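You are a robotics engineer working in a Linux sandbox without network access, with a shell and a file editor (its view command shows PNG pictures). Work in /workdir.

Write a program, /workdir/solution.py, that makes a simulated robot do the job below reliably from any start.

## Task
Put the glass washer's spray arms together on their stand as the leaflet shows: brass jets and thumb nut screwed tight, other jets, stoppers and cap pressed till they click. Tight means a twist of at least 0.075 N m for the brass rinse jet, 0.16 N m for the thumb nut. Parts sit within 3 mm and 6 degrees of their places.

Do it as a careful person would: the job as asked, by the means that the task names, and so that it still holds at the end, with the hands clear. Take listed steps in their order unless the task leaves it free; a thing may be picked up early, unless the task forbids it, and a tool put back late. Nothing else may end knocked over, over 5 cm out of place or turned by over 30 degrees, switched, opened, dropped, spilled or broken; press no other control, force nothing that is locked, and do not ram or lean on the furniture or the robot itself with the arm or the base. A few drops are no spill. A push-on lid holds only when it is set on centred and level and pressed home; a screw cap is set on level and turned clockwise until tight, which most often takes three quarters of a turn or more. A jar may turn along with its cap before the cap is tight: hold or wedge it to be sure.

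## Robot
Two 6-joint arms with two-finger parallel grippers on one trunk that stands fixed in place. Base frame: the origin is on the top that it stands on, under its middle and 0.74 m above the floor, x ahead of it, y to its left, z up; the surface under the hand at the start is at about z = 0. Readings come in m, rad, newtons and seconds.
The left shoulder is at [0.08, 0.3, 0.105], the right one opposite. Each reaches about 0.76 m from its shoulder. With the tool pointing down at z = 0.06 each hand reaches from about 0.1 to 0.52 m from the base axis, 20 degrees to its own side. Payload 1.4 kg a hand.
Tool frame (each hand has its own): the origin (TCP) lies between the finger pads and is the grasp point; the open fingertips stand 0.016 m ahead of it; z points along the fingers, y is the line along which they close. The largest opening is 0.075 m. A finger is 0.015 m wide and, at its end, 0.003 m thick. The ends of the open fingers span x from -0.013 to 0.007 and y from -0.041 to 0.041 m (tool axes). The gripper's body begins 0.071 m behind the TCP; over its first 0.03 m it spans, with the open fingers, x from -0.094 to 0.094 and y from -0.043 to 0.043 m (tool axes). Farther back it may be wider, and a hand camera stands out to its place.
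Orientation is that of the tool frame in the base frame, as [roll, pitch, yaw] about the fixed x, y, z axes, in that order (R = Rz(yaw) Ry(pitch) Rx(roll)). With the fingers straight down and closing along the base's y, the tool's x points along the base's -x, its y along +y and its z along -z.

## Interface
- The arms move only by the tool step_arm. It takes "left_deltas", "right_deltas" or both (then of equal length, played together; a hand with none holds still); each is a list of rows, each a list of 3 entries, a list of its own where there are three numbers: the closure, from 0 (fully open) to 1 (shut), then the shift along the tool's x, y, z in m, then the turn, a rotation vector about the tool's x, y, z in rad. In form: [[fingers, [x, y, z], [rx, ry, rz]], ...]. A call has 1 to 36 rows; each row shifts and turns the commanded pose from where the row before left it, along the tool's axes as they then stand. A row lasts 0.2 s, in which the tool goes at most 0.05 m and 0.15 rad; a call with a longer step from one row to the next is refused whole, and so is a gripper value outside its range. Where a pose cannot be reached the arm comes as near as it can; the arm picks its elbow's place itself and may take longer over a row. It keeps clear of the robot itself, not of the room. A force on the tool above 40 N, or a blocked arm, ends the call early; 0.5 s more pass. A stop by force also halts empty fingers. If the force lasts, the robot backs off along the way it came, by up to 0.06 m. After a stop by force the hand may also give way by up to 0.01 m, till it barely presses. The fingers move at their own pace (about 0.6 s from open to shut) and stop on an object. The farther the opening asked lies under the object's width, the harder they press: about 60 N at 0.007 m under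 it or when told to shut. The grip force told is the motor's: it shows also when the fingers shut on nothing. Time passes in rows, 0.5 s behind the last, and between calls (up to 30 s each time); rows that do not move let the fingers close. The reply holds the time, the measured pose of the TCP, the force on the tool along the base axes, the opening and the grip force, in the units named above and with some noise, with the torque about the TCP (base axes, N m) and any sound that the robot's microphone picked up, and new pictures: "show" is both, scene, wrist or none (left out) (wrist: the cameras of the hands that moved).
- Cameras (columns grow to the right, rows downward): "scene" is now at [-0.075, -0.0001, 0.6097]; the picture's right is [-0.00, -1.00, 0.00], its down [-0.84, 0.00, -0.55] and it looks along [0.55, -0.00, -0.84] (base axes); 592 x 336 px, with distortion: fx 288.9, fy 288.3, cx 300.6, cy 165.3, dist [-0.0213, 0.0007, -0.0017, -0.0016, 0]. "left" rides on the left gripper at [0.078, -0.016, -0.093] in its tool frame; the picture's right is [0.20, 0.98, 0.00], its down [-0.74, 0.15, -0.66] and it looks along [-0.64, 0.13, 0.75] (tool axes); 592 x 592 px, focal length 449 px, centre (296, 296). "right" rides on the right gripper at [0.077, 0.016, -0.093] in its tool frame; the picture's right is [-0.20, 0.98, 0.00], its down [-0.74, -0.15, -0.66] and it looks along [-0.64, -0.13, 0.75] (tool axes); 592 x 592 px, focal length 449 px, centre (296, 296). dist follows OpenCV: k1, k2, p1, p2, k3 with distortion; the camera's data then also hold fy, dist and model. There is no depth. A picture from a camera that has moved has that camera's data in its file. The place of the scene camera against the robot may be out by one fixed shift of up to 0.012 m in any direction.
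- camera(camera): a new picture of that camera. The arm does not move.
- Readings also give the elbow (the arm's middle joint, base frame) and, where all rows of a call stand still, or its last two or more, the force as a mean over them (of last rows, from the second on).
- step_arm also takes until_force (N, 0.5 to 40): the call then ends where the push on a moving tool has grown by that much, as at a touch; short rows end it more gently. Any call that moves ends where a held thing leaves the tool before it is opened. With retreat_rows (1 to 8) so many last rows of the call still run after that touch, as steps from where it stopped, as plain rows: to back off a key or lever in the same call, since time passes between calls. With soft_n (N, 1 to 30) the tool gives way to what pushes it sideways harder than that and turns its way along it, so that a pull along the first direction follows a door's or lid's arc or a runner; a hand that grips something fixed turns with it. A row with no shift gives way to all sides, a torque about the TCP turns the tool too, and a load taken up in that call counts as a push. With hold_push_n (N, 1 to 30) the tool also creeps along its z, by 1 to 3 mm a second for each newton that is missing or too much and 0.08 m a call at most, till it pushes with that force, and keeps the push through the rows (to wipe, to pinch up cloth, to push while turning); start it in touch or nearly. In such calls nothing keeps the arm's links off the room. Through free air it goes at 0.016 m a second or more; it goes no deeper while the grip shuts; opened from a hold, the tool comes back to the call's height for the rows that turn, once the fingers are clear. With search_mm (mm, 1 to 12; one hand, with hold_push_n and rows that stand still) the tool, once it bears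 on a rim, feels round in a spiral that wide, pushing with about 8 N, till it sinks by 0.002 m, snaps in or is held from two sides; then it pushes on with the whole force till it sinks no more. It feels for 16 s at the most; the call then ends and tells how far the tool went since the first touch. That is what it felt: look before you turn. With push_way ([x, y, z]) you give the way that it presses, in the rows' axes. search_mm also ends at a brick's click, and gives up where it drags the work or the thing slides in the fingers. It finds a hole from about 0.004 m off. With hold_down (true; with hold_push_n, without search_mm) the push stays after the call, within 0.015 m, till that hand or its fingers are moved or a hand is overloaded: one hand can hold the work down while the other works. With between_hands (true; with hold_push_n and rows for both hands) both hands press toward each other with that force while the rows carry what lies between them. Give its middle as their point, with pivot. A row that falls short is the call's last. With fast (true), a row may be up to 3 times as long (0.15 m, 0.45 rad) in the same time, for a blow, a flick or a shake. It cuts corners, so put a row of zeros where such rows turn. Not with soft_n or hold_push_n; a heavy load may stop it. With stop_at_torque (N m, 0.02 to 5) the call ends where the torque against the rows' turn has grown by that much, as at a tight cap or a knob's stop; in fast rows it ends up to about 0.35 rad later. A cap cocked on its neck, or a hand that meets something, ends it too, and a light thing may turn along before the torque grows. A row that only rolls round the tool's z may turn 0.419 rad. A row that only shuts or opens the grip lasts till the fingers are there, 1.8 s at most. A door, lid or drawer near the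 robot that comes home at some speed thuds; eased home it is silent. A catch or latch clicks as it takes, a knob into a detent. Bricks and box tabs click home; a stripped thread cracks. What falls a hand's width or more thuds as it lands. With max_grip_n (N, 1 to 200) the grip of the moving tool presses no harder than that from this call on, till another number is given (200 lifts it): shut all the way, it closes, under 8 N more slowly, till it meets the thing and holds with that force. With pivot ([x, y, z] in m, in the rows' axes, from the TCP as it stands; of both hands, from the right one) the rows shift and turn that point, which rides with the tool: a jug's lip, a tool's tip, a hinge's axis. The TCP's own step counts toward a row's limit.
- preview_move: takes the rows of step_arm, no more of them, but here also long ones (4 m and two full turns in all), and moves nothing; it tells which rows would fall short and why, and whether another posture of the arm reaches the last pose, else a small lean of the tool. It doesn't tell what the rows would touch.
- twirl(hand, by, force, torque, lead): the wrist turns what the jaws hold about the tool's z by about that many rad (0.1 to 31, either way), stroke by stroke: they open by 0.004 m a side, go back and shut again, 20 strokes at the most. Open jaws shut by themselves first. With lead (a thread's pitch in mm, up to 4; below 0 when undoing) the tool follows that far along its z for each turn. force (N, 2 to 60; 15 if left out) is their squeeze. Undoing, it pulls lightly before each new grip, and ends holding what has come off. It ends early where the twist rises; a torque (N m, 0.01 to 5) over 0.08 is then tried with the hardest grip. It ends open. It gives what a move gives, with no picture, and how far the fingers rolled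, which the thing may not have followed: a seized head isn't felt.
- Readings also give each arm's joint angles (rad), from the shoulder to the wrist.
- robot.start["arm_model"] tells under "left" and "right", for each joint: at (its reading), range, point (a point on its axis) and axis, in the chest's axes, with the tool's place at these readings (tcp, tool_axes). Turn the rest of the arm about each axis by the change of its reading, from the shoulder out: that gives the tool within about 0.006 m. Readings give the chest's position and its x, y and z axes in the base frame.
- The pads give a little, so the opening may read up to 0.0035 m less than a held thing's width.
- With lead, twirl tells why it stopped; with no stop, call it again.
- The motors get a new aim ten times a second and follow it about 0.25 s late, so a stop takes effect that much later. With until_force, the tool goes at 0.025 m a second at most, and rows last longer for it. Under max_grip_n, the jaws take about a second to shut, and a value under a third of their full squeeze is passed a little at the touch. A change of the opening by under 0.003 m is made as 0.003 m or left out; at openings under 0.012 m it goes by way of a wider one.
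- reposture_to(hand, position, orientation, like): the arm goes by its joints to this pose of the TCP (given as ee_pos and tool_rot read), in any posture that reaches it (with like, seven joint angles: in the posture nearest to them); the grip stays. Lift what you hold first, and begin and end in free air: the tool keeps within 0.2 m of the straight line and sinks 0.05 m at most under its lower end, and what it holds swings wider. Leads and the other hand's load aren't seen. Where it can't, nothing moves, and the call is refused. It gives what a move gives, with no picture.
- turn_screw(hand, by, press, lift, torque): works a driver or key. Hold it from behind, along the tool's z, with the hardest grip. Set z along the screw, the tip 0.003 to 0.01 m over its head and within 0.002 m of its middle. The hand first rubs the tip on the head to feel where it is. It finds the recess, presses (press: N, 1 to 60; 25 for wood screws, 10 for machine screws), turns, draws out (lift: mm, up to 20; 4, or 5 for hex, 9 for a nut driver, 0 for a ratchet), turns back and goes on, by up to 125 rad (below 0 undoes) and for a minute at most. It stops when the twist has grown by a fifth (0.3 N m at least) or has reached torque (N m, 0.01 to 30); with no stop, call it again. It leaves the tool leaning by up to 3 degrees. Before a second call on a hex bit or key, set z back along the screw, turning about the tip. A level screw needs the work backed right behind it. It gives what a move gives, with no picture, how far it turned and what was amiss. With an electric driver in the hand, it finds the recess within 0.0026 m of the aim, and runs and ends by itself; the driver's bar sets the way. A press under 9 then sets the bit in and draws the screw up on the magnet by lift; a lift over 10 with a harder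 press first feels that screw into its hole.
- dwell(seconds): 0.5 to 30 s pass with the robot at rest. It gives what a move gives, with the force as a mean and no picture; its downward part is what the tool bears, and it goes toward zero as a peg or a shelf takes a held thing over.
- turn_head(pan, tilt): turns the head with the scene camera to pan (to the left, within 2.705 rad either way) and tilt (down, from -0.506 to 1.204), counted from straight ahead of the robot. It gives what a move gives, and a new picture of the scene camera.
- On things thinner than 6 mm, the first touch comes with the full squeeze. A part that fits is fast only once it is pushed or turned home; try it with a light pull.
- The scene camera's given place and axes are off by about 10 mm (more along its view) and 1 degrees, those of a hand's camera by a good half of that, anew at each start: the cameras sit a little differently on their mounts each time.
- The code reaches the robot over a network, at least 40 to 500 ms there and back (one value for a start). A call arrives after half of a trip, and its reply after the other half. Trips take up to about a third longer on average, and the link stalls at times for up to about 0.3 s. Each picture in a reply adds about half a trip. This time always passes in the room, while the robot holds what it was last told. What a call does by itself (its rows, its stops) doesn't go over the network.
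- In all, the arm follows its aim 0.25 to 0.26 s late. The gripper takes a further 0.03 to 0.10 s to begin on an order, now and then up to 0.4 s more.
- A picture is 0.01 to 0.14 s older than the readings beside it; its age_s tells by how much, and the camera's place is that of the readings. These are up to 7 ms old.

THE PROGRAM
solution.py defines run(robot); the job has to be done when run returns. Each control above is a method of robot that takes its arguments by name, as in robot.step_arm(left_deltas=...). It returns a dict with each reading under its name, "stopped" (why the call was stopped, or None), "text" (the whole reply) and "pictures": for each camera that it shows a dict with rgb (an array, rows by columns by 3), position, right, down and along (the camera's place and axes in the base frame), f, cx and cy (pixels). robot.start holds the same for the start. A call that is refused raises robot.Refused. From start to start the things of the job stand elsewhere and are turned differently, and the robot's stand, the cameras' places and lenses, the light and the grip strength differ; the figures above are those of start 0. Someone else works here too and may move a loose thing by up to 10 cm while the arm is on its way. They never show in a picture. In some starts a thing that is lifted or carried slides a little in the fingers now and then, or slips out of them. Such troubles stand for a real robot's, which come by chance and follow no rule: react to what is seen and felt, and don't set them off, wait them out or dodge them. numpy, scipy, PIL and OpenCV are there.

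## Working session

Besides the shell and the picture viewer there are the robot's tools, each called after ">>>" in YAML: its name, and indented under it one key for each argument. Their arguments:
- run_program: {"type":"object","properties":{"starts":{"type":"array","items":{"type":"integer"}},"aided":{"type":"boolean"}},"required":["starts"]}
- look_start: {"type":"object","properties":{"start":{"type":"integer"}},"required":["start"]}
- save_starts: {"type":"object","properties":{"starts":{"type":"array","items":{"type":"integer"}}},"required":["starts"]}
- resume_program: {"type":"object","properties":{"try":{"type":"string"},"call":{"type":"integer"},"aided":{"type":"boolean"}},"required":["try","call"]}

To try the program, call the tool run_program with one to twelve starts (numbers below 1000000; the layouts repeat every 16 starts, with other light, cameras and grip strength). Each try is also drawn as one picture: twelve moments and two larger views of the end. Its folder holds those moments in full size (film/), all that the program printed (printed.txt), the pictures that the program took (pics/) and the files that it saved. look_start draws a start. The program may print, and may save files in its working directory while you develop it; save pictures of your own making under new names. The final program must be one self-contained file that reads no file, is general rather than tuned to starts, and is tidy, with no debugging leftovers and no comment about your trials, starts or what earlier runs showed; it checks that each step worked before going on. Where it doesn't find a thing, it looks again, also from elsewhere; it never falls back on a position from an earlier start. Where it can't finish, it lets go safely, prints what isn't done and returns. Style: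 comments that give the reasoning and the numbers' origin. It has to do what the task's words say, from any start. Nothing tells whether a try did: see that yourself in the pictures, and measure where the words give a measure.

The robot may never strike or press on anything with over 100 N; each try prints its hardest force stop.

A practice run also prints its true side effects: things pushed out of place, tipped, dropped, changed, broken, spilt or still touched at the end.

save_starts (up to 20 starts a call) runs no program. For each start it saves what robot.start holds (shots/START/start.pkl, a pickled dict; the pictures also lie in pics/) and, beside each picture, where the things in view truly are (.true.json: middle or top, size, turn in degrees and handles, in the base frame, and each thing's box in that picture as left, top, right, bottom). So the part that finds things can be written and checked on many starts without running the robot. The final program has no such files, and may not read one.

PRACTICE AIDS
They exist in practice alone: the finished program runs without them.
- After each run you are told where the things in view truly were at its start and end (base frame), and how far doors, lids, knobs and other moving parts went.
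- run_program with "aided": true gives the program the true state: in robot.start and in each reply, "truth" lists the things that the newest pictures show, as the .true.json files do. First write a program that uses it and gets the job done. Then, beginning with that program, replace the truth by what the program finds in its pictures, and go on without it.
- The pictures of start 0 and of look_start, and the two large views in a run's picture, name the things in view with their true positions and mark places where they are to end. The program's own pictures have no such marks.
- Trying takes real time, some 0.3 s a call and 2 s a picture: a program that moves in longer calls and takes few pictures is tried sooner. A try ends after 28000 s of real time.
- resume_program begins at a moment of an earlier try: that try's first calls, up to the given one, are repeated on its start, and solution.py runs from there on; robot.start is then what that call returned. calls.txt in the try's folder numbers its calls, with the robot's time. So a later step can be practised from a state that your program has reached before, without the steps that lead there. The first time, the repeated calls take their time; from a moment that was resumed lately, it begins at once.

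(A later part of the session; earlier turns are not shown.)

```bash
cd /workdir && cat src/80_job.py
```

```text
# ---------------------------------------------------------------- the job

class Unfinished(Exception):
    """A part could not be put in its place."""


class Job(Hands):
    def __init__(self, robot):
        super().__init__(robot)
        self.planner = self.trying = self.stuck = None
        self.last_seen, self.screwed, self.done = {}, 0, []

    def grasp_for(self, arm, thing, after):
        """The best tool pose on a part, given what each hold costs later. The present attitude is a little preferred."""
        poses = thing.pose @ holds(thing.kind)[2]
        cost = self.planner.taking(arm, thing) + after + .4 * norm(offset(poses, arm.pose)[..., 3:], axis=-1)
        if not np.isfinite(cost.min()):
            raise Setback(f'no hold on the {thing.kind.name} will do')
        best = np.unravel_index(cost.argmin(), cost.shape)
        self.trying = arm, poses[best]
        return holds(thing.kind)[2][best]

    def look_at(self, arm, thing):
        """The part as it turns out to lie in a new picture."""
        view = self.look(arm, thing.middle)
        found = [other for other in self.world.loose(thing.kind) if norm(other.middle - thing.middle) < .025
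                 and other in view.fits and view.fits[other].score > (.33 if other.kind.long or other.kind is SLEEVE else .42)]
        if not found:
            if thing in self.world.slots:
                self.world.forget(thing)
            raise Setback(f'no {thing.kind.name} lies there')
        found = min(found, key=lambda other: norm(other.middle - thing.middle))
        if found is not thing and found.pose[:3, 2] @ thing.pose[:3, 2] < .95:
            self.trying = None
            raise Setback(f'the {thing.kind.name} lies otherwise')
        return found

    def pick(self, arm, thing, after):
        kind = thing.kind

        def over(height):
            """The grasp, raised till the pads are that far above the part, or above the spindle that it is on."""
            top = thing.dots[norm(thing.dots - thing.middle, axis=1) < .03, 2].max()
            if self.on_spindle(thing.pose):
                top, height = SPINDLE_TOP * MM, height / 2
            return raised(thing.pose @ hold, top + height - apply(thing.pose @ hold, PAD)[2])

        hold, self.last_seen[kind] = self.grasp_for(arm, thing, after), thing.middle
        for height in .03, .022, .022:
            self.travel(arm, over(height), kind.width + ROOM)
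            say('arrived', (offset(arm.pose, over(height)) * SC).round(1))
            thing = self.look_at(arm, thing)
            hold = self.grasp_for(arm, thing, after)
            miss = offset(over(height), arm.pose)
            if norm(miss[:2]) < 10 * MM and norm(miss[3:]) < .3:
                break
        goal = thing.pose @ hold
        self.world.forget(thing)
        arm.move(over(.013), raised(goal, .5 * MM), pace=.01)
        arm.settle(apply(goal, PAD), PAD, 2.2 * MM, 1.5 * MM)
        say('at grasp', desc(thing), (offset(arm.pose, goal) * SC).round(1))
        arm.grip(0)
        say('width', arm.width, arm.reply[arm.hand + '_grip_force'])
        if not -4.5 * MM < arm.width - kind.width < 3 * MM:
            raise Setback(f'the fingers missed the {kind.name}')
        # The pads centre the part and turn its axis square to them.
        held = inv(arm.pose) @ thing.pose
        square = rot(np.cross(held[:3, 2], unit(held[:3, 2] * [1, 0, 1]))) @ held[:3, :3]
        arm.held = Thing(kind, frame(square, apply(held, kind.grips[0] * UP) * [1, 0, 1] - kind.grips[0] * square[:, 2]))
        arm.held.doubt = spread((1, .15, 1), (.7, 3, 1 if kind.long else 8))

    def fetch(self, seat):
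        """Picks up a part for this seat, and returns where to put it next."""
        known = functools.partial(self.world.loose, seat.kind)
        if not known():
            self.survey()
        if not known() and seat.kind in self.last_seen:
            self.explore(known, self.last_seen[seat.kind], 6)
        if not known() and not self.explore(known):
            raise Setback(f'no {seat.kind.name} is to be seen')
        things, self.stuck = [self.stuck] if self.stuck in known() else known(), None
        thing, cost, arm, after, goal = self.planner.choose(things, seat)
        say('plan', desc(thing), '%.1f' % cost, arm and arm.hand, goal and goal.how)
        shove = cost > AWKWARD and thing.score > .3 and not seat.kind.long and self.planner.shoving(thing)
        if shove:
            self.shove(thing, *shove)
            raise Setback(f'the {seat.kind.name} is hard to get at')
        if not arm:  # it, or what seems to be in the way, may have been seen wrongly
            self.explore(lambda: False, thing.middle, 2)
            raise Setback(f'no hold on a {seat.kind.name} will do')
        self.pick(arm, thing, after)
        return goal

    def shove(self, thing, arm, first, shift):
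        """Pushes a part along the table with the finger tips."""
        self.trying, before = (arm, first), thing.middle
        say('shove', arm.hand, (shift * 1000).round(), first[:3, 0], first[:3, 2])
        self.travel(arm, raised(first, .035), thing.kind.width + ROOM)
        thing = self.look_at(arm, thing)
        first = nudge(first, np.r_[(thing.middle - before)[:2], 0, 0, 0, 0])
        arm.grip(FORK)
        arm.move(raised(first, .012), first, pace=.008)
        arm.settle(apply(first, PAD), PAD, 2.5 * MM, 1.5 * MM)
        say('behind', (offset(arm.pose, first) * SC).round(1))
        self.trying = None
        self.world.forget(thing)
        self.last_seen[thing.kind] = thing.middle + shift
        arm.move(nudge(first, np.r_[shift, 0, 0, 0]), pace=.006)
        say('shoved', (offset(arm.pose, nudge(first, np.r_[shift, 0, 0, 0])) * SC).round(1))
        self.back_off(arm)
        arm.grip(.075)

    def aim(self, arm, seat, turn, rise):
        """The tool pose that has the held part this far above its seat, turned so about its axis."""
        return raised(seat.pose @ frame(rot(np.multiply.outer(turn, UP))), rise) @ inv(arm.held.pose)

    def short_of(self, arm, seat):
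        """How far the held part still is above its seat."""
        return (arm.pose @ arm.held.pose - seat.pose)[2, 3]

    def best_turn(self, arm, seat):
        """The cost of putting the held part on this seat, its turn there, and the height at which to let go."""
        turns = np.array([0, np.pi]) if seat.kind.long else np.arange(48) * 7.5 * DEG
        cost, rises = self.planner.putting(arm, seat, self.aim(arm, seat, turns, 0))
        return cost.min(), turns[cost.argmin()], rises[cost.argmin()]

    def bring(self, arm, seat):
        """Brings the held part over its seat. Returns its turn there and the height at which to let go."""
        for surveyed in False, True:
            cost, turn, rise = self.best_turn(arm, seat)
            if not np.isfinite(cost):
                raise Setback('this hold will not do')
            self.trying = arm, self.aim(arm, seat, turn, 0)
            self.travel(arm, self.aim(arm, seat, turn, seat.clear + HOVER))
            say('arrived', (offset(arm.pose, self.aim(arm, seat, turn, seat.clear + HOVER)) * SC).round(1), 'cost %.2f rise %d' % (cost, rise * 1000))
            fits = self.look(arm).fits
            if surveyed or any(fits[host].score > .38 and fits[host].all_round > .15
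                               for host in (self.world.stand, seat.host) if host in fits):
                return turn, rise
            self.survey()

    def thread_in(self, arm, seat, turn, rise, push=0):
        """Lines the held part up just over its seat and lowers it till it is that far above it. Returns its turn."""
        gap = 3 * MM
        heights = np.array([seat.clear + 5 * MM] * (seat.clear > seat.depth) + [seat.depth + gap])
        arm.move(*self.aim(arm, seat, np.full(len(heights), turn), heights), pace=.008)
        for _ in range(3):
            # The shoulder alone closes the gap, on a slightly slanting arc.
            point = arm.held.pose[:3, 3]
            rate = (lever(arm.pose[:3, :3] @ point) @ arm.chain.rates(arm.q)[1])[:3, 1]
            arm.settle(apply(seat.pose, seat.depth * UP) + rate / rate[2] * gap, point, .75 * MM, 1.5 * MM)
            self.look(arm)
            miss = apply(arm.pose, arm.held.pose[:3, 3]) - apply(seat.pose, seat.depth * UP)
            say('miss', (miss - rate / rate[2] * miss[2])[:2] * 1000, '%.1f' % (miss[2] * 1000))
            if norm(miss - rate / rate[2] * miss[2]) < 1.1 * MM:
                break
        inside = arm.angles - np.eye(6)[1] * (miss[2] + 2 * MM) / rate[2]
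        arm.go([inside, *arm.way(arm.pose_at(inside), self.aim(arm, seat, turn, rise))], .005, free=False, push=push)
        say('down', (offset(arm.pose, self.aim(arm, seat, turn, 0)) * SC).round(1))
        if self.short_of(arm, seat) > seat.depth - 2.5 * MM and not seat.kind.long:
            turn -= self.turn_on(arm, seat, turn, 60 * DEG, 6)  # with all joints moving, a chamfer can steer the hand
        if self.short_of(arm, seat) > seat.depth - 2.5 * MM:
            raise Setback(f'the {seat.kind.name} does not go on')
        return turn

    def turn_on(self, arm, seat, turn, angle, push):
        """Pushes the held part down and turns it clockwise by as much of the angle as the hold allows."""
        angles = np.arange(0, angle + .1, .1)
        poses = self.aim(arm, seat, turn - angles, self.short_of(arm, seat))
        cost = self.planner.stroking(arm, seat, poses, self.world.obstacles(seat.pose[:3, 3]))[0]
        last = np.cumprod(np.isfinite(cost)).sum() - 2
        if last < 2 or arm.follow(arm.angles_for(poses[1:last + 1]), .04, free=False, push=push):
            return 0
        say('turned on', last * 6, (offset(arm.pose, self.aim(arm, seat, turn - angles[last], 0)) * SC).round(1))
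        return angles[last]

    def let_go(self, arm, seat, turn, away=None):
        """Leaves the part on its seat, and checks that it isn't caught higher up."""
        world, thing = self.world, Thing(seat.kind, seat.pose @ frame(rot(turn * UP)))
        if seat.how == 'screw':
            thing.pose = raised(thing.pose, self.short_of(arm, seat))
        arm.let_go(.8 * ROOM)
        world.loosen(world.stand, spread((1, 1, 0), (0, 0, .4)))
        world.attach(thing, seat.host, spread((.3, .3, 1), (.4, .4, .6)))
        self.back_off(arm, away)
        view = self.look(arm)
        score = view.fits[thing].score if thing in view.fits else 0
        say('placed', 'z %.1f' % (1000 * (inv(world.stand.pose) @ thing.pose)[2, 3]), '%.2f' % score)
        if seat.how == 'slip':
            doubt, others = spread((.7, .7, 2), 2), world.in_front(view, thing.middle, seat.kind.radius, thing)
            fit = max((view.find(seat.kind, raised(thing.pose, height), doubt, 4, others)
                       for height in np.arange(5 * MM, seat.depth + 4 * MM, 5 * MM)), key=lambda fit: fit.score)
            say('higher', '%.1f %.2f' % (1000 * (fit.pose - seat.pose)[2, 3], fit.score))
            if fit.score > max(score + .15, .5) and (fit.pose - seat.pose)[2, 3] > 3 * MM:
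                world.forget(thing)
                self.stuck = world.enter(Thing(seat.kind, fit.pose), doubt)
                raise Setback(f'the {seat.kind.name} is caught above its place')
        return thing

    @staticmethod
    def back_off(arm, away=None):
        """Takes the open hand straight up from a part, as far as the arm can."""
        path = arm.angles_for(raised(arm.pose, np.linspace(0, .025, 6)[1:]) if away is None else
                              nudge(arm.pose, np.outer(np.linspace(0, 1, 12)[1:], offset(away, arm.pose))))
        path = path[np.cumprod(arm.chain.slack(path) > .012) > 0]
        if len(path):
            arm.follow(path)

    def rest(self, arm, seat):
        """Sets the part down on the table, to be taken anew."""
        cost, goal, pose = self.planner.setting_down(arm, seat)
        if not np.isfinite(cost):
            raise Setback('this hold will not do')
        self.trying = arm, goal
        self.travel(arm, raised(goal, HOVER))
        self.look(arm)
        arm.move(arm.grounded(goal), pace=.005, free=False, push=2)
        say('down', (offset(arm.pose, goal) * SC).round(1), 'cost %.2f tilt %d' % (cost, np.degrees(np.arccos((arm.pose @ arm.held.pose)[2, 2]))))
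        arm.let_go(ROOM)
        self.last_seen[seat.kind] = self.world.enter(Thing(seat.kind, pose), spread((3, 3, .5), (1, 1, 8))).middle
        self.back_off(arm)
        self.look(arm, pose[:3, 3])

    def slip(self, arm, seat):
        """Slips the part over the spindle, whose shoulder is the narrow place."""
        turn, rise = self.bring(arm, seat)
        top = arm.pose
        turn = self.thread_in(arm, seat, turn, max(rise, seat.depth - 9 * MM))
        if self.short_of(arm, seat) > rise + 3 * MM:
            arm.move(self.aim(arm, seat, turn, rise), pace=.008, free=False)
            say('down', (offset(arm.pose, self.aim(arm, seat, turn, 0)) * SC).round(1))
        return self.let_go(arm, seat, turn, raised(top, -5 * MM))

    def press(self, arm, seat):
        """Presses the part home, harder each time up to the 30 N that a push fit may need, till it clicks."""
        turn, _ = self.bring(arm, seat)
        arm.heard = ''
        turn = self.thread_in(arm, seat, turn, 0)
        slack = arm.command
        for force in 22, 30, 36:
            if 'snap' not in arm.heard:
                arm.play_rows(arm.rows_through(slack + np.outer([.5, 1, 1, 1, .5, 0], arm.load(force))))
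                say('pressed', force, '%.1f' % (self.short_of(arm, seat) * 1000), arm.heard)
        if 'snap' not in arm.heard:
            raise Setback(f'the {seat.kind.name} does not click')
        return self.let_go(arm, seat, turn)

    def screw(self, arm, seat):
        """Sets the part on its thread, and starts it with up to half a turn."""
        turn = self.thread_in(arm, seat, self.bring(arm, seat)[0], 3 * MM, 4)
        self.screwed = self.turn_on(arm, seat, turn, np.pi, 3)
        return self.let_go(arm, seat, turn - self.screwed)

    @staticmethod
    def swing(arm, seat, pose, first, last):
        """The joint angles as a pose of the tool goes clockwise about a seat's axis, from one angle to another."""
        turns = np.linspace(first, last, int(abs(last - first) / .1) + 2)[1:]
        return arm.angles_for(seat.pose @ frame(rot(np.outer(-turns, UP))) @ inv(seat.pose) @ pose)

    def stroke(self, arm, seat, sweep):
        """Grips the part, turns it and lets go. Tells whether it was tight.

        The pads slip before the thread can take harm. Near its end the turn goes by steps, each with a check: the
        twist read is the true one plus up to 0.1 N m of friction, and a tight hexagon pries the fingers apart.
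        """
        turns, tight, squeeze = THREADS[seat.kind]
        arm.grip(0, squeeze)
        try:
            if abs(arm.width - seat.kind.width) > 4 * MM:
                raise Setback(f'the fingers missed the {seat.kind.name}')
            pose, narrowest, done = arm.pose, arm.width, 0
            arm.held = Thing(seat.kind, inv(pose) @ seat.pose)
            while done < sweep - .01:
                slack = (turns - .2) * 2 * np.pi - self.screwed
                step = min(sweep - done, max(slack, 20 * DEG))
                arm.go(self.swing(arm, seat, pose, done, done + step), .04, free=False, push=3 * (self.screwed < 4), twist=.3)
                done, self.screwed, narrowest = done + step, self.screwed + step, min(narrowest, arm.width)
                say('turned %.2f' % (self.screwed / 2 / np.pi), (offset(arm.pose @ arm.held.pose, seat.pose) * SC).round(1), 'T', arm.torque, arm.width, arm.reply[arm.hand + '_grip_force'])
                if slack < .5 and (arm.torque[2] > tight + .13 or arm.width > narrowest + 1.3 * MM):
                    return True
        finally:
            arm.let_go(ROOM)

    def tighten(self, thing, seat):
        arm, start, sweep = self.planner.strokes(thing, seat)
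        say('strokes', arm.hand, '%.1f' % sweep, start[:3, 2])
        self.trying, place = (arm, start), inv(seat.pose) @ start
        self.travel(arm, raised(start, .022), seat.kind.width + ROOM)
        self.look(arm)
        start = seat.pose @ place
        arm.move(raised(start, .013), start, pace=.01)
        self.world.loosen(thing, spread((0, 0, 4), (0, 0, 30)))
        while self.screwed < (THREADS[seat.kind][0] + 3) * 2 * np.pi:
            arm.settle(apply(start, PAD), PAD, 1.5 * MM, 1.5 * MM)
            if self.stroke(arm, seat, sweep):
                thing.pose = frame(thing.pose[:3, :3], seat.pose[:3, 3])
                self.world.loosen(self.world.stand, spread((1, 1, 0), (0, 0, 1)))
                self.back_off(arm)
                self.look(arm)
                return say('home', desc(thing), (offset(thing.pose, seat.pose) * SC).round(1))
            arm.go(self.swing(arm, seat, start, sweep, 0), .04, fast=True)
        raise Unfinished(f'the {seat.kind.name} does not come tight')

    def recover(self):
        """Keeps a part that is still held. An empty hand opens, backs off and looks what has become of its part."""
        arm = self.busy
        if self.trying:
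            self.planner.failures.append(self.trying)
        if arm.held and arm.width > arm.held.kind.width - 6 * MM:
            return
        lost, place = arm.held, apply(arm.pose, PAD)
        if arm.opening == 0:
            arm.let_go(2 * ROOM)
        if place[2] < .03 or lost:
            self.back_off(arm)
        self.look(arm, place, 1)
        if lost:
            self.last_seen[lost.kind] = place * [1, 1, 0]
            self.survey()

    def mount(self, seat):
        """Gets one part onto this seat, by way of rests if need be. A hold that fails three times is given up."""
        goal, thing, tries, trouble = seat, None, 0, None
        for _ in range(20):
            try:
                self.trying = None
                if not thing:
                    if not self.busy.held:
                        goal, tries = self.fetch(seat), 0
                    tries += 1
                    if tries > 3:
                        goal = self.rest_for(self.busy)
                    thing = getattr(self, goal.how)(self.busy, goal)
                if thing and seat.how == 'screw':
                    self.tighten(thing, seat)
                if thing:
                    self.done.append(seat.kind)
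                    save(self, seat.kind.name)
                    return thing
            except (Setback, self.robot.Refused) as setback:
                say('SETBACK', setback)
                trouble = setback
                self.recover()
        raise Unfinished(trouble)

    def rest_for(self, arm):
        """The rest that suits the present hold best; an upright one is preferred."""
        rests = self.planner.rests(arm.held.kind)
        return min(rests, key=lambda rest: self.planner.setting_down(arm, rest)[0] + 2 * (rest is not rests[0]))

    def assemble(self):
        """The leaflet's steps in their order. The heights (mm) are those of the collar, the forks and the nipples."""
        self.begin()
        self.planner, stand = Planner(self.world), self.world.stand

        def on_spindle(kind, z, turn=0):
            return self.mount(Seat(kind, 'slip', stand, (0, 0, z), SPINDLE_SHOULDER - z, SPINDLE_TOP - z, rot(turn * UP)))

        def in_pairs(kind, how, host, x, z, depth):
            for end in 1, -1:
                self.mount(Seat(kind, how, host, (end * x, 0, z), depth, depth))

        on_spindle(RING, 26.8)
        wash_arm = on_spindle(WASH_ARM, 37.8)
        for kind, x in zip((BLUE_JET, BLUE_JET, ORANGE_JET), WASH_NIPPLES):
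            in_pairs(kind, 'press', wash_arm, x, 17.9, 9)
        in_pairs(STOPPER, 'press', wash_arm, END_HOLE, 8.6, 9)
        on_spindle(SLEEVE, 63)
        on_spindle(RING, 85.8)
        rinse_arm = on_spindle(RINSE_ARM, 94.3, np.pi / 2)
        for x in RINSE_NIPPLES:
            in_pairs(BRASS_JET, 'screw', rinse_arm, x, 16.8, 8)
        on_spindle(RING, 113.3)
        self.mount(Seat(NUT, 'screw', stand, (0, 0, SPINDLE_SHOULDER), *[SPINDLE_TOP - SPINDLE_SHOULDER] * 2))
        self.mount(Seat(CAP, 'press', stand, (0, 0, SPINDLE_TOP - 9), 9, 9))

    def leave(self):
        """Sets down what is still held, and takes the hand out of the way."""
        arm = self.busy
        for _ in range(3):
            with contextlib.suppress(Setback, self.robot.Refused):
                if arm.held:
                    self.rest(arm, self.rest_for(arm))
                return self.travel(arm, PARKED)


def run(robot):
    job = Job(robot)
    try:
        job.assemble()
    except (Unfinished, Setback, robot.Refused) as trouble:
        left = [f'{count - job.done.count(kind)} {kind.name}' for kind, count in INVENTORY.items()
                if job.done.count(kind) < count]
        print(f'Not finished: {trouble}. Not in place: {", ".join(left)}.')
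    else:
        print('All parts are in place, clicked in or screwed tight.')
    if job.busy:
        job.leave()
```

```bash
cd /workdir && cat src/10_geometry.py src/20_things.py
```

```text
"""Puts the glass washer's spray arms together on their stand."""
import contextlib
import functools
import itertools

import cv2
import numpy as np
from numpy.linalg import inv, norm
from scipy.linalg import block_diag
from scipy.spatial import ConvexHull, cKDTree
from scipy.spatial.transform import Rotation

cv2.setNumThreads(1)
MM, DEG = 1e-3, np.pi / 180
EX, EY, UP = np.eye(3)


# ---------------------------------------------------------------- poses and shapes

def rot(vector):
    """Rotation matrix of a rotation vector, or of many."""
    vector = np.asarray(vector, float)
    return Rotation.from_rotvec(vector.reshape(-1, 3)).as_matrix().reshape(vector.shape + (3,))


def turn_of(R):
    """Rotation vector of a rotation matrix, or of many."""
    return Rotation.from_matrix(R.reshape(-1, 3, 3)).as_rotvec().reshape(R.shape[:-1])


def frame(R=np.eye(3), p=(0, 0, 0)):
    M = np.zeros(np.broadcast_shapes(np.shape(R)[:-2], np.shape(p)[:-1]) + (4, 4))
    M[..., :3, :3], M[..., :3, 3], M[..., 3, 3] = R, p, 1
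    return M


def apply(M, points):
    return points @ np.swapaxes(M[..., :3, :3], -1, -2) + (M[..., None, :3, 3] if M.ndim > 2 else M[:3, 3])


def nudge(M, step):
    """The pose shifted by step[:3] and turned about its own origin by step[3:], in the outer axes."""
    step = np.asarray(step, float)
    return frame(rot(step[..., 3:]) @ M[..., :3, :3], M[..., :3, 3] + step[..., :3])


def offset(A, B):
    """The step for which nudge(B, step) is A."""
    turn = turn_of(A[..., :3, :3] @ np.swapaxes(B[..., :3, :3], -1, -2))
    return np.concatenate([A[..., :3, 3] - B[..., :3, 3], turn], -1)


def raised(M, height):
    return frame(M[..., :3, :3], M[..., :3, 3] + np.multiply.outer(height, UP))


def level(M):
    """The pose set flat on the table."""
    return frame(rot(np.arctan2(M[1, 0], M[0, 0]) * UP), M[:3, 3] * [1, 1, 0])


def unit(v):
    return v / np.maximum(norm(v, axis=-1, keepdims=True), 1e-12)


def heading(angle):
    return np.stack([np.cos(angle), np.sin(angle), np.zeros_like(angle)], -1)


def lever(arm):
    """Turns a small shift and turn about one point into those about a point `arm` away from it."""
    L = np.eye(6)
    L[:3, 3:] = np.cross(arm, np.eye(3))
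    return L


def spread(shift, turn):
    """Covariance of a pose from standard deviations in mm and degrees (one number or three each)."""
    return np.diag(np.r_[np.broadcast_to(shift, 3) * MM, np.broadcast_to(turn, 3) * DEG] ** 2)


def along(starts, spans, step):
    """Points every `step` along straight pieces, and the direction at each."""
    counts = np.maximum(1, np.round(norm(spans, axis=1) / step)).astype(int)
    piece = np.repeat(np.arange(len(counts)), counts)
    share = (np.arange(len(piece)) - (np.cumsum(counts) - counts)[piece] + .5) / counts[piece]
    return starts[piece] + share[:, None] * spans[piece], unit(spans)[piece]


class Lathe:
    """A turned shape: its closed (radius, height) profile in mm, going out, up and in again.

    The circles at the corners listed in `smooth` show in a picture only as part of the silhouette.
    """

    def __init__(self, profile, at=(0, 0, 0), smooth=()):
        self.profile, self.at, self.smooth = np.array(profile, float) * MM, np.array(at, float) * MM, smooth
        self.spans = np.roll(self.profile, -1, 0) - self.profile
        self.normals = unit(self.spans[:, ::-1] * [1, -1])
        self.off_axis = 2 * self.profile[:, 0] + self.spans[:, 0] > 0
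        ring = heading(np.arange(12) * 30 * DEG)
        self.corners = np.vstack([r * ring + z * UP for r, z in self.profile]) + self.at

    def edges(self, eye, step):
        eye = eye - self.at
        points, ways = [], []
        for i, (r, z) in enumerate(self.profile):
            if r > 0:
                out = heading(np.linspace(0, 2 * np.pi, max(10, int(2 * np.pi * r / step)), endpoint=False))
                a, b = (nr * (out @ eye - r) + nz * (eye[2] - z) > 0 for nr, nz in self.normals[[i - 1, i]])
                out = out[a ^ b if i in self.smooth else a | b]
                points.append(r * out + z * UP)
                ways.append(out[:, [1, 0, 2]] * [-1, 1, 0])
            nr, nz = self.normals[i]
            grazing = (r - nz / nr * (eye[2] - z)) / max(np.hypot(*eye[:2]), 1e-9) if nr > .05 else 1
            if abs(grazing) < 1:
                p, d = along(self.profile[[i]], self.spans[[i]], step)
                for out in heading(np.arctan2(eye[1], eye[0]) + np.arccos(grazing) * np.array([1, -1])):
                    points.append(p @ [out, UP])
                    ways.append(d @ [out, UP])
        return np.vstack(points) + self.at, np.vstack(ways)

    def hides(self, points, rays):
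        """Whether each ray meets one of the cones that make up the surface."""
        o, v = (points - self.at).T[:, :, None], rays.T[:, :, None]
        (r, z), (dr, dz) = self.profile[self.off_axis].T, self.spans[self.off_axis].T
        dz = np.where(np.abs(dz) < 1e-6, 1e-6, dz)
        r0, rv = r + dr / dz * (o[2] - z), dr / dz * v[2]
        a, b = v[0] ** 2 + v[1] ** 2 - rv ** 2, o[0] * v[0] + o[1] * v[1] - r0 * rv
        disc = b * b - a * (o[0] ** 2 + o[1] ** 2 - r0 ** 2)
        t = (np.sqrt(np.maximum(disc, 0)) * [[[1]], [[-1]]] - b) / a
        share = (o[2] + t * v[2] - z) / dz
        return ((disc > 0) & (t > .6 * MM) & (share >= 0) & (share <= 1)).any((0, 2))

    def dots(self, step):
        return np.vstack([r * heading(np.linspace(0, 2 * np.pi, int(7 * r / step) + 2)[1:]) + z * UP
                          for r, z in along(self.profile, self.spans, step / 2)[0]]) + self.at


class Block:
    """The convex hull of corners given in mm. Of a plain one only the silhouette shows."""

    def __init__(self, corners, plain=False):
        hull = ConvexHull(np.array(corners, float) * MM)
        planes, self.corners = hull.equations, hull.points[hull.vertices]
        ribs = np.array([(*np.delete(face, k), i, j) for i, face in enumerate(hull.simplices)
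                         for k, j in enumerate(hull.neighbors[i]) if j > i and planes[i, :3] @ planes[j, :3] < .9999])
        self.starts = hull.points[ribs[:, 0]]
        self.spans = hull.points[ribs[:, 1]] - self.starts
        self.sides = planes[ribs[:, 2:]]
        self.smooth = plain | (self.sides[:, :, :3].prod(1).sum(1) > .8)
        self.planes, self.faces = np.unique(planes.round(6), axis=0), hull.points[hull.simplices]

    def edges(self, eye, step):
        a, b = (self.sides @ np.r_[eye, 1] > 0).T
        shown = np.where(self.smooth, a ^ b, a | b)
        return along(self.starts[shown], self.spans[shown], step)

    def hides(self, points, rays):
        rate = rays @ self.planes[:, :3].T + 1e-12
        t = -(points @ self.planes[:, :3].T + self.planes[:, 3] + .1 * MM) / rate
        return np.where(rate > 0, t, np.inf).min(1) > np.maximum(np.where(rate < 0, t, -np.inf).max(1), 0)

    def dots(self, step):
        a, b, c = self.faces.transpose(1, 0, 2)
        faces = np.repeat(self.faces, (norm(np.cross(b - a, c - a), axis=1) / step ** 2 / 3).astype(int), 0)
        inner = np.einsum('nk,nki->ni', np.random.default_rng(0).dirichlet([1, 1, 1], len(faces)), faces)
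        return np.vstack([self.corners, along(self.starts, self.spans, step)[0], inner])


class Wire:
    """A line through points given in mm."""

    def __init__(self, corners):
        self.corners = np.array(corners, float) * MM

    def edges(self, eye, step):
        return along(self.corners[:-1], np.diff(self.corners, axis=0), step)

    def hides(self, points, rays):
        return np.zeros(len(points), bool)

    def dots(self, step):
        return self.edges(None, step)[0]


def box(xs, ys, zs, plain=False):
    return Block(list(itertools.product(xs, ys, zs)), plain)


def tube(radius, low, high, bore=0, at=(0, 0, 0)):
    return Lathe([(bore, low), (radius, low), (radius, high), (bore, high)], at)


class Body:
    """Several shapes as one. `dots` are points about `step` apart on its surface, `few_dots` some of them."""

    ribs = 0  # by how much the true outline waves about that of the shapes

    def __init__(self, shapes, step=3.5 * MM):
        self.shapes, self.corners = shapes, np.vstack([shape.corners for shape in shapes])
        self.middles = np.array([shape.corners.mean(0) for shape in shapes])
        self.radii = np.array([norm(shape.corners - m, axis=1).max() for shape, m in zip(shapes, self.middles)])
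        self.middle = (self.corners.min(0) + self.corners.max(0)) / 2
        self.radius = norm(self.corners - self.middle, axis=1).max()
        self.long = bool(self.radius > .05)
        dots = np.vstack([shape.dots(step) for shape in shapes])
        self.dots, self.few_dots = (dots[np.unique((dots / cell).round(), axis=0, return_index=True)[1]]
                                    for cell in (step, 9 * MM))

    def hides(self, points, eye):
        rays, hidden = unit(eye - points), np.zeros(len(points), bool)
        apart = self.middles[:, None] - points
        near = (apart ** 2).sum(2) - np.maximum((apart * rays).sum(2), 0) ** 2 < self.radii[:, None] ** 2
        for shape, some in zip(self.shapes, near):
            if some.any():
                hidden[some] |= shape.hides(points[some], rays[some])
        return hidden

    def outline(self, eye, step):
        """Points on the edges that can be seen from `eye`, and the edge's direction at each."""
        points, ways = map(np.vstack, zip(*(shape.edges(eye, step) for shape in self.shapes)))
        seen = ~self.hides(points, eye)
        return points[seen], ways[seen]


class Thing:
    """A body at a pose. `score` is how well it fitted in the closest picture so far, at `scale` pixels a metre."""

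    def __init__(self, kind, pose):
        self.kind, self.pose, self.score, self.scale = kind, pose, 0, 0

    @property
    def middle(self):
        return apply(self.pose, self.kind.middle)

    @property
    def dots(self):
        return apply(self.pose, self.kind.dots)

    @property
    def flipped(self):
        """Its pose if it lay in the same place end for end."""
        return self.pose @ frame(rot(np.pi * EY), 2 * self.kind.middle)

    def correct(self, change):
        self.pose = nudge(self.pose, change)

    def hides(self, points, eye):
        back = inv(self.pose)
        return self.kind.hides(apply(back, points), apply(back, eye))


# ---------------------------------------------------------------- the things, in mm as measured in close pictures

class Part(Body):
    """A kind of part. Its origin is the middle of its underside and z is its axis.

    width is what the fingers span and grips are the heights on the axis where the pads may take it. hue is
    the logarithm of red and of blue over green, and shade the range of the logarithm of its brightness over
    the table's. A shiny part is grey, or takes on the blue of its board. weight is in newtons, from the arm's sag.
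    A two-way part is the same upside down.
    """

    def __init__(self, name, shapes, width, grips, hue=(0, 0), shade=(-3, 1), shiny=False, weight=0, two_way=False):
        super().__init__(shapes)
        self.two_way = two_way
        self.name, self.width, self.grips = name, width * MM, np.array(grips) * MM
        self.hue, self.hue_range = (np.array([-.15, .2]), .5) if shiny else (np.array(hue), .28)
        self.shade, self.weight = shade, weight
        self.height = self.corners[:, 2].max()
        self.hull = box(*zip(self.corners.min(0) / MM, self.corners.max(0) / MM))


def collar(radius, height):
    """A piece that goes on the spindle, with its chamfered bore."""
    return Lathe([(8.3, 0), (radius, 0), (radius, height), (8.3, height), (7.45, height - .85), (7.45, .85)],
                 smooth=(0, 3))


def spray_arm(hub, length, width, rounding, bevel, top, nipple, nipples):
    """The shapes of an arm along x; length and width are halves, nipple is (radius, top)."""
    plan = [(15, width)] + [(length - rounding * (1 - np.sin(a)), width - rounding * (1 - np.cos(a)))
                            for a in np.arange(4) * 30 * DEG]
    levels = (bevel, 3), (0, 3 + bevel), (0, top - bevel), (bevel, top)
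    r, z = nipple
    shapes = [collar(*hub)]
    for end in 1, -1:
        shapes.append(Block([(end * (x - inset), side * (y - inset), level)
                             for x, y in plan for side in (1, -1) for inset, level in levels], plain=True))
        shapes += [Lathe([(0, top), (r, top), (r, z - 1.4), (r - 1.4, z), (r / 2, z), (0, z)], (end * x, 0, 0), (1, 2))
                   for x in nipples]
    return shapes


def fork(across, outer, inner, seat, top, at):
    """The two tapered ears of one of the stand's forks, `at` from the spindle; they part along x or along y."""
    ear = (inner, seat), (outer, seat), (outer, top), (outer - 1, top), (inner, top - 5)
    return [Block([((side * u, at + d) if across == 'x' else (at + d, side * u)) + (z,)
                   for u, z in ear for d in (-4.6, 4.6)], plain=True) for side in (1, -1)]


def stand_shapes():
    """The low forks lie on x and the tall ones on y."""
    shapes = [box((-145, 145), (-28, 28), (0, 8)),
              Lathe([(0, 8), (15.5, 8), (15.5, 26.4), (7, 26.4), (7, 122.2), (5.5, 123.7), (3.9, 123.7), (3.9, 147),
                     (2.9, 148), (0, 148)])]
    for end in 1, -1:
        low, tall = end * 92.2 + np.array([-4.6, 4.6]), end * 85.3 + np.array([-4.6, 4.6])
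        shapes += [box((-27, 27), (end * 28, end * 135), (0, 8)), box(low, (-20.2, 20.2), (8, 38.3), True),
                   box((-7.5, 7.5), tall, (8, 91.9), True), box((-13.2, 13.2), tall, (91.9, 96.8), True)]
        shapes += fork('y', 20.2, 16, 38.3, 49.6, end * 92.2) + fork('x', 13.2, 9, 96.8, 107.6, end * 85.3)
    return shapes


def arm_board_shapes():
    """Four pegs, and two cradles for each arm."""
    shapes = [tube(4.9, 8, 13.4, at=(x, -95.3, 0)) for x in (101, 25, -40, -105)]
    for x, (y, half) in itertools.product((-88.5, 88.5), ((80.5, 19.2), (-10, 12.4))):
        shapes.append(box((x - 3.4, x + 3.4), (y - half, y + half), (8, 19.7), True))
        shapes += [box((x - 3.4, x + 3.4), (y + side * half, y + side * (half - 2.6)), (19.7, 25), True)
                   for side in (1, -1)]
    return shapes


def rounded(half_x, half_y, radius, z):
    turn = np.arange(4) * 30 * DEG
    quarter = np.c_[half_x - radius * (1 - np.cos(turn)), half_y - radius * (1 - np.sin(turn)), np.full(4, z)]
    half = np.vstack([quarter, quarter[::-1] * [-1, 1, 1]])
    return np.vstack([half, half * [-1, -1, 1], half[:1]])


JET_SHAPES = [Lathe([(0, 9), (5.2, 9), (5.2, 0), (9, 0), (9, 13.6), (1.9, 16.8), (0, 16.8)])]
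BLUE_JET = Part('blue jet', JET_SHAPES, 18, (7.5, 9.5), (-.4, .52))
ORANGE_JET = Part('orange jet', JET_SHAPES, 18, (7.5, 9.5), (.6, -.57))
CAP = Part('red cap', [Lathe([(0, 9), (4.5, 9), (4.5, 0), (9, 0), (9, 12.5), (6.25, 14.8), (0, 16)], smooth=(5,))],
           18, (7.5, 9.5), (1, -.08))
STOPPER = Part('stopper', [Lathe([(0, 0), (4.5, 0), (5.9, 1.4), (5.9, 9), (11, 9), (11, 20), (9.5, 21.5), (0, 21.5)],
                                 smooth=(2,))], 22, (13.5, 16.5, 18), shade=(-4, -.7))
BRASS_JET = Part('brass jet', [Block([9.8 * heading(a) + z * UP for a in np.arange(6) * 60 * DEG for z in (0, 10.9)]),
                               Lathe([(0, 10.9), (7.7, 10.9), (7.7, 14), (4, 18), (1, 18), (1, 14), (0, 14)],
                                     smooth=(2,)),
                               Lathe([(0, 0), (4.5, 0), (4.5, .1), (0, .1)])], 17, (7.5, 9), (.2, -.55))
RING = Part('ring', [collar(16, 8.8)], 32, (7, 8.5, 10), shade=(-.7, 1), two_way=True)
SLEEVE = Part('sleeve', [collar(13.55, 22)], 27, (8, 11, 14), shiny=True, weight=.5, two_way=True)
NUT = Part('thumb nut', [Lathe([(5.2, 0), (16.4, 0), (16.4, 14), (5.2, 14), (4.2, 13), (4.2, 1)], smooth=(0, 3))],
           33, (7.5, 9.5), shiny=True, weight=.5, two_way=True)
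NUT.ribs = .5 * MM
# The turns of each thread, the twist asked for (N m), and a squeeze (N) at which the pads slip at about twice that.
THREADS = {BRASS_JET: (3, .075, 25), NUT: (6, .16, 35)}
WASH_NIPPLES, RINSE_NIPPLES, END_HOLE = (52.3, 78.5, 104.7), (58.5, 114.1), 130.6
WASH_ARM = Part('wash arm', spray_arm((21, 25.4), 145.3, 15, 13.7, 1, 17.6, (4.9, 26.9), WASH_NIPPLES)
                + [Wire(6.7 * heading(np.arange(19) * 20 * DEG) + [x, 0, 17.6]) for x in (END_HOLE, -END_HOLE)],
                42, (12, 17, 21), weight=1.4)
RINSE_ARM = Part('rinse arm', spray_arm((16.9, 18.6), 128.4, 7.6, 3, 2.2, 16.8, (3.95, 24.8), RINSE_NIPPLES),
                 34, (9, 12, 15), weight=1.2)
STAND, SPINDLE_SHOULDER, SPINDLE_TOP = Body(stand_shapes()), 123.7, 148
BOARD_HALF, FOOT_HALVES, BOARD_TOP = np.array([.15, .13]), np.array([[.145, .028], [.027, .135]]), 8 * MM
BOARD = box((-150, 150), (-130, 130), (0, 8), True)
ARM_FIXTURES = Body(arm_board_shapes())
JET_FIXTURES = Body([tube(10.4, 8, 18.5, 6.7, (-104.8, y, 0)) for y in (30.2, 90.4)])
ARM_BOARD, JET_BOARD = (Body([BOARD] + fixtures.shapes, 20 * MM) for fixtures in (ARM_FIXTURES, JET_FIXTURES))
TUB = Body([Block(np.vstack([rounded(145, 110, 15, 85), rounded(130, 97, 15, 0)]))], 10 * MM)
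LEAFLET = Body([Block([(x + d, y, z) for x, z in ((0, 1), (136, 270)) for y in (-211, 211) for d in (0, 1)]),
                Wire([(4, -200, 10), (4, 200, 10)])], 12 * MM)

# A finger in the tool's axes, with y counted from its pad. It is flat towards +x and flares out towards -x.
FINGER = [[(x, y, z) for xs, thick, z in levels for x in xs for y in (0, thick)] for levels in (
    (((-4, 7), 2.8, 16), ((-30, 7), 7.6, -11)), (((-30, 7), 7.6, -11), ((-62, 7), 22, -45)),
    (((-90, 7), 24, -45), ((-90, 7), 24, -67)))]
FINGERS = [Body([Block(np.array(piece) * [1, side, 1]) for piece in FINGER], 20 * MM) for side in (1, -1)]
FINGER_BACK = [(7, 0, 16), (-3.96, 0, 16), (-16.57, .11, 2.42), (-51.83, 2.49, -36)]
FINGER_SIDE = [(7, 0, 16), (7, 2.8, 16), (7, 7.58, -11.16), (7, 23.28, -49)]
RAIL = Body([box((-89, 7), (-44, 44), (-86, -58))], 20 * MM)
MOTOR = Block([31 * heading(a) + [-44, 0, z] for a in np.arange(8) * 45 * DEG for z in (-86, -205)])
WRIST = Block([45 * heading(a) + [-44, 0, z] for a in np.arange(8) * 45 * DEG for z in (-135, -275)])
# Where the robot won't take its own hands, as preview_move tells: about the head's post and each arm's foot and plate.
ROBOT = Body([tube(60, 0, 400)] + [shape for y in (300, -300) for shape in (
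    tube(64, 0, 151, at=(60, y, 0)), box((30, 107), (y - 112, y + 112), (0, 52)))], 10 * MM)
```

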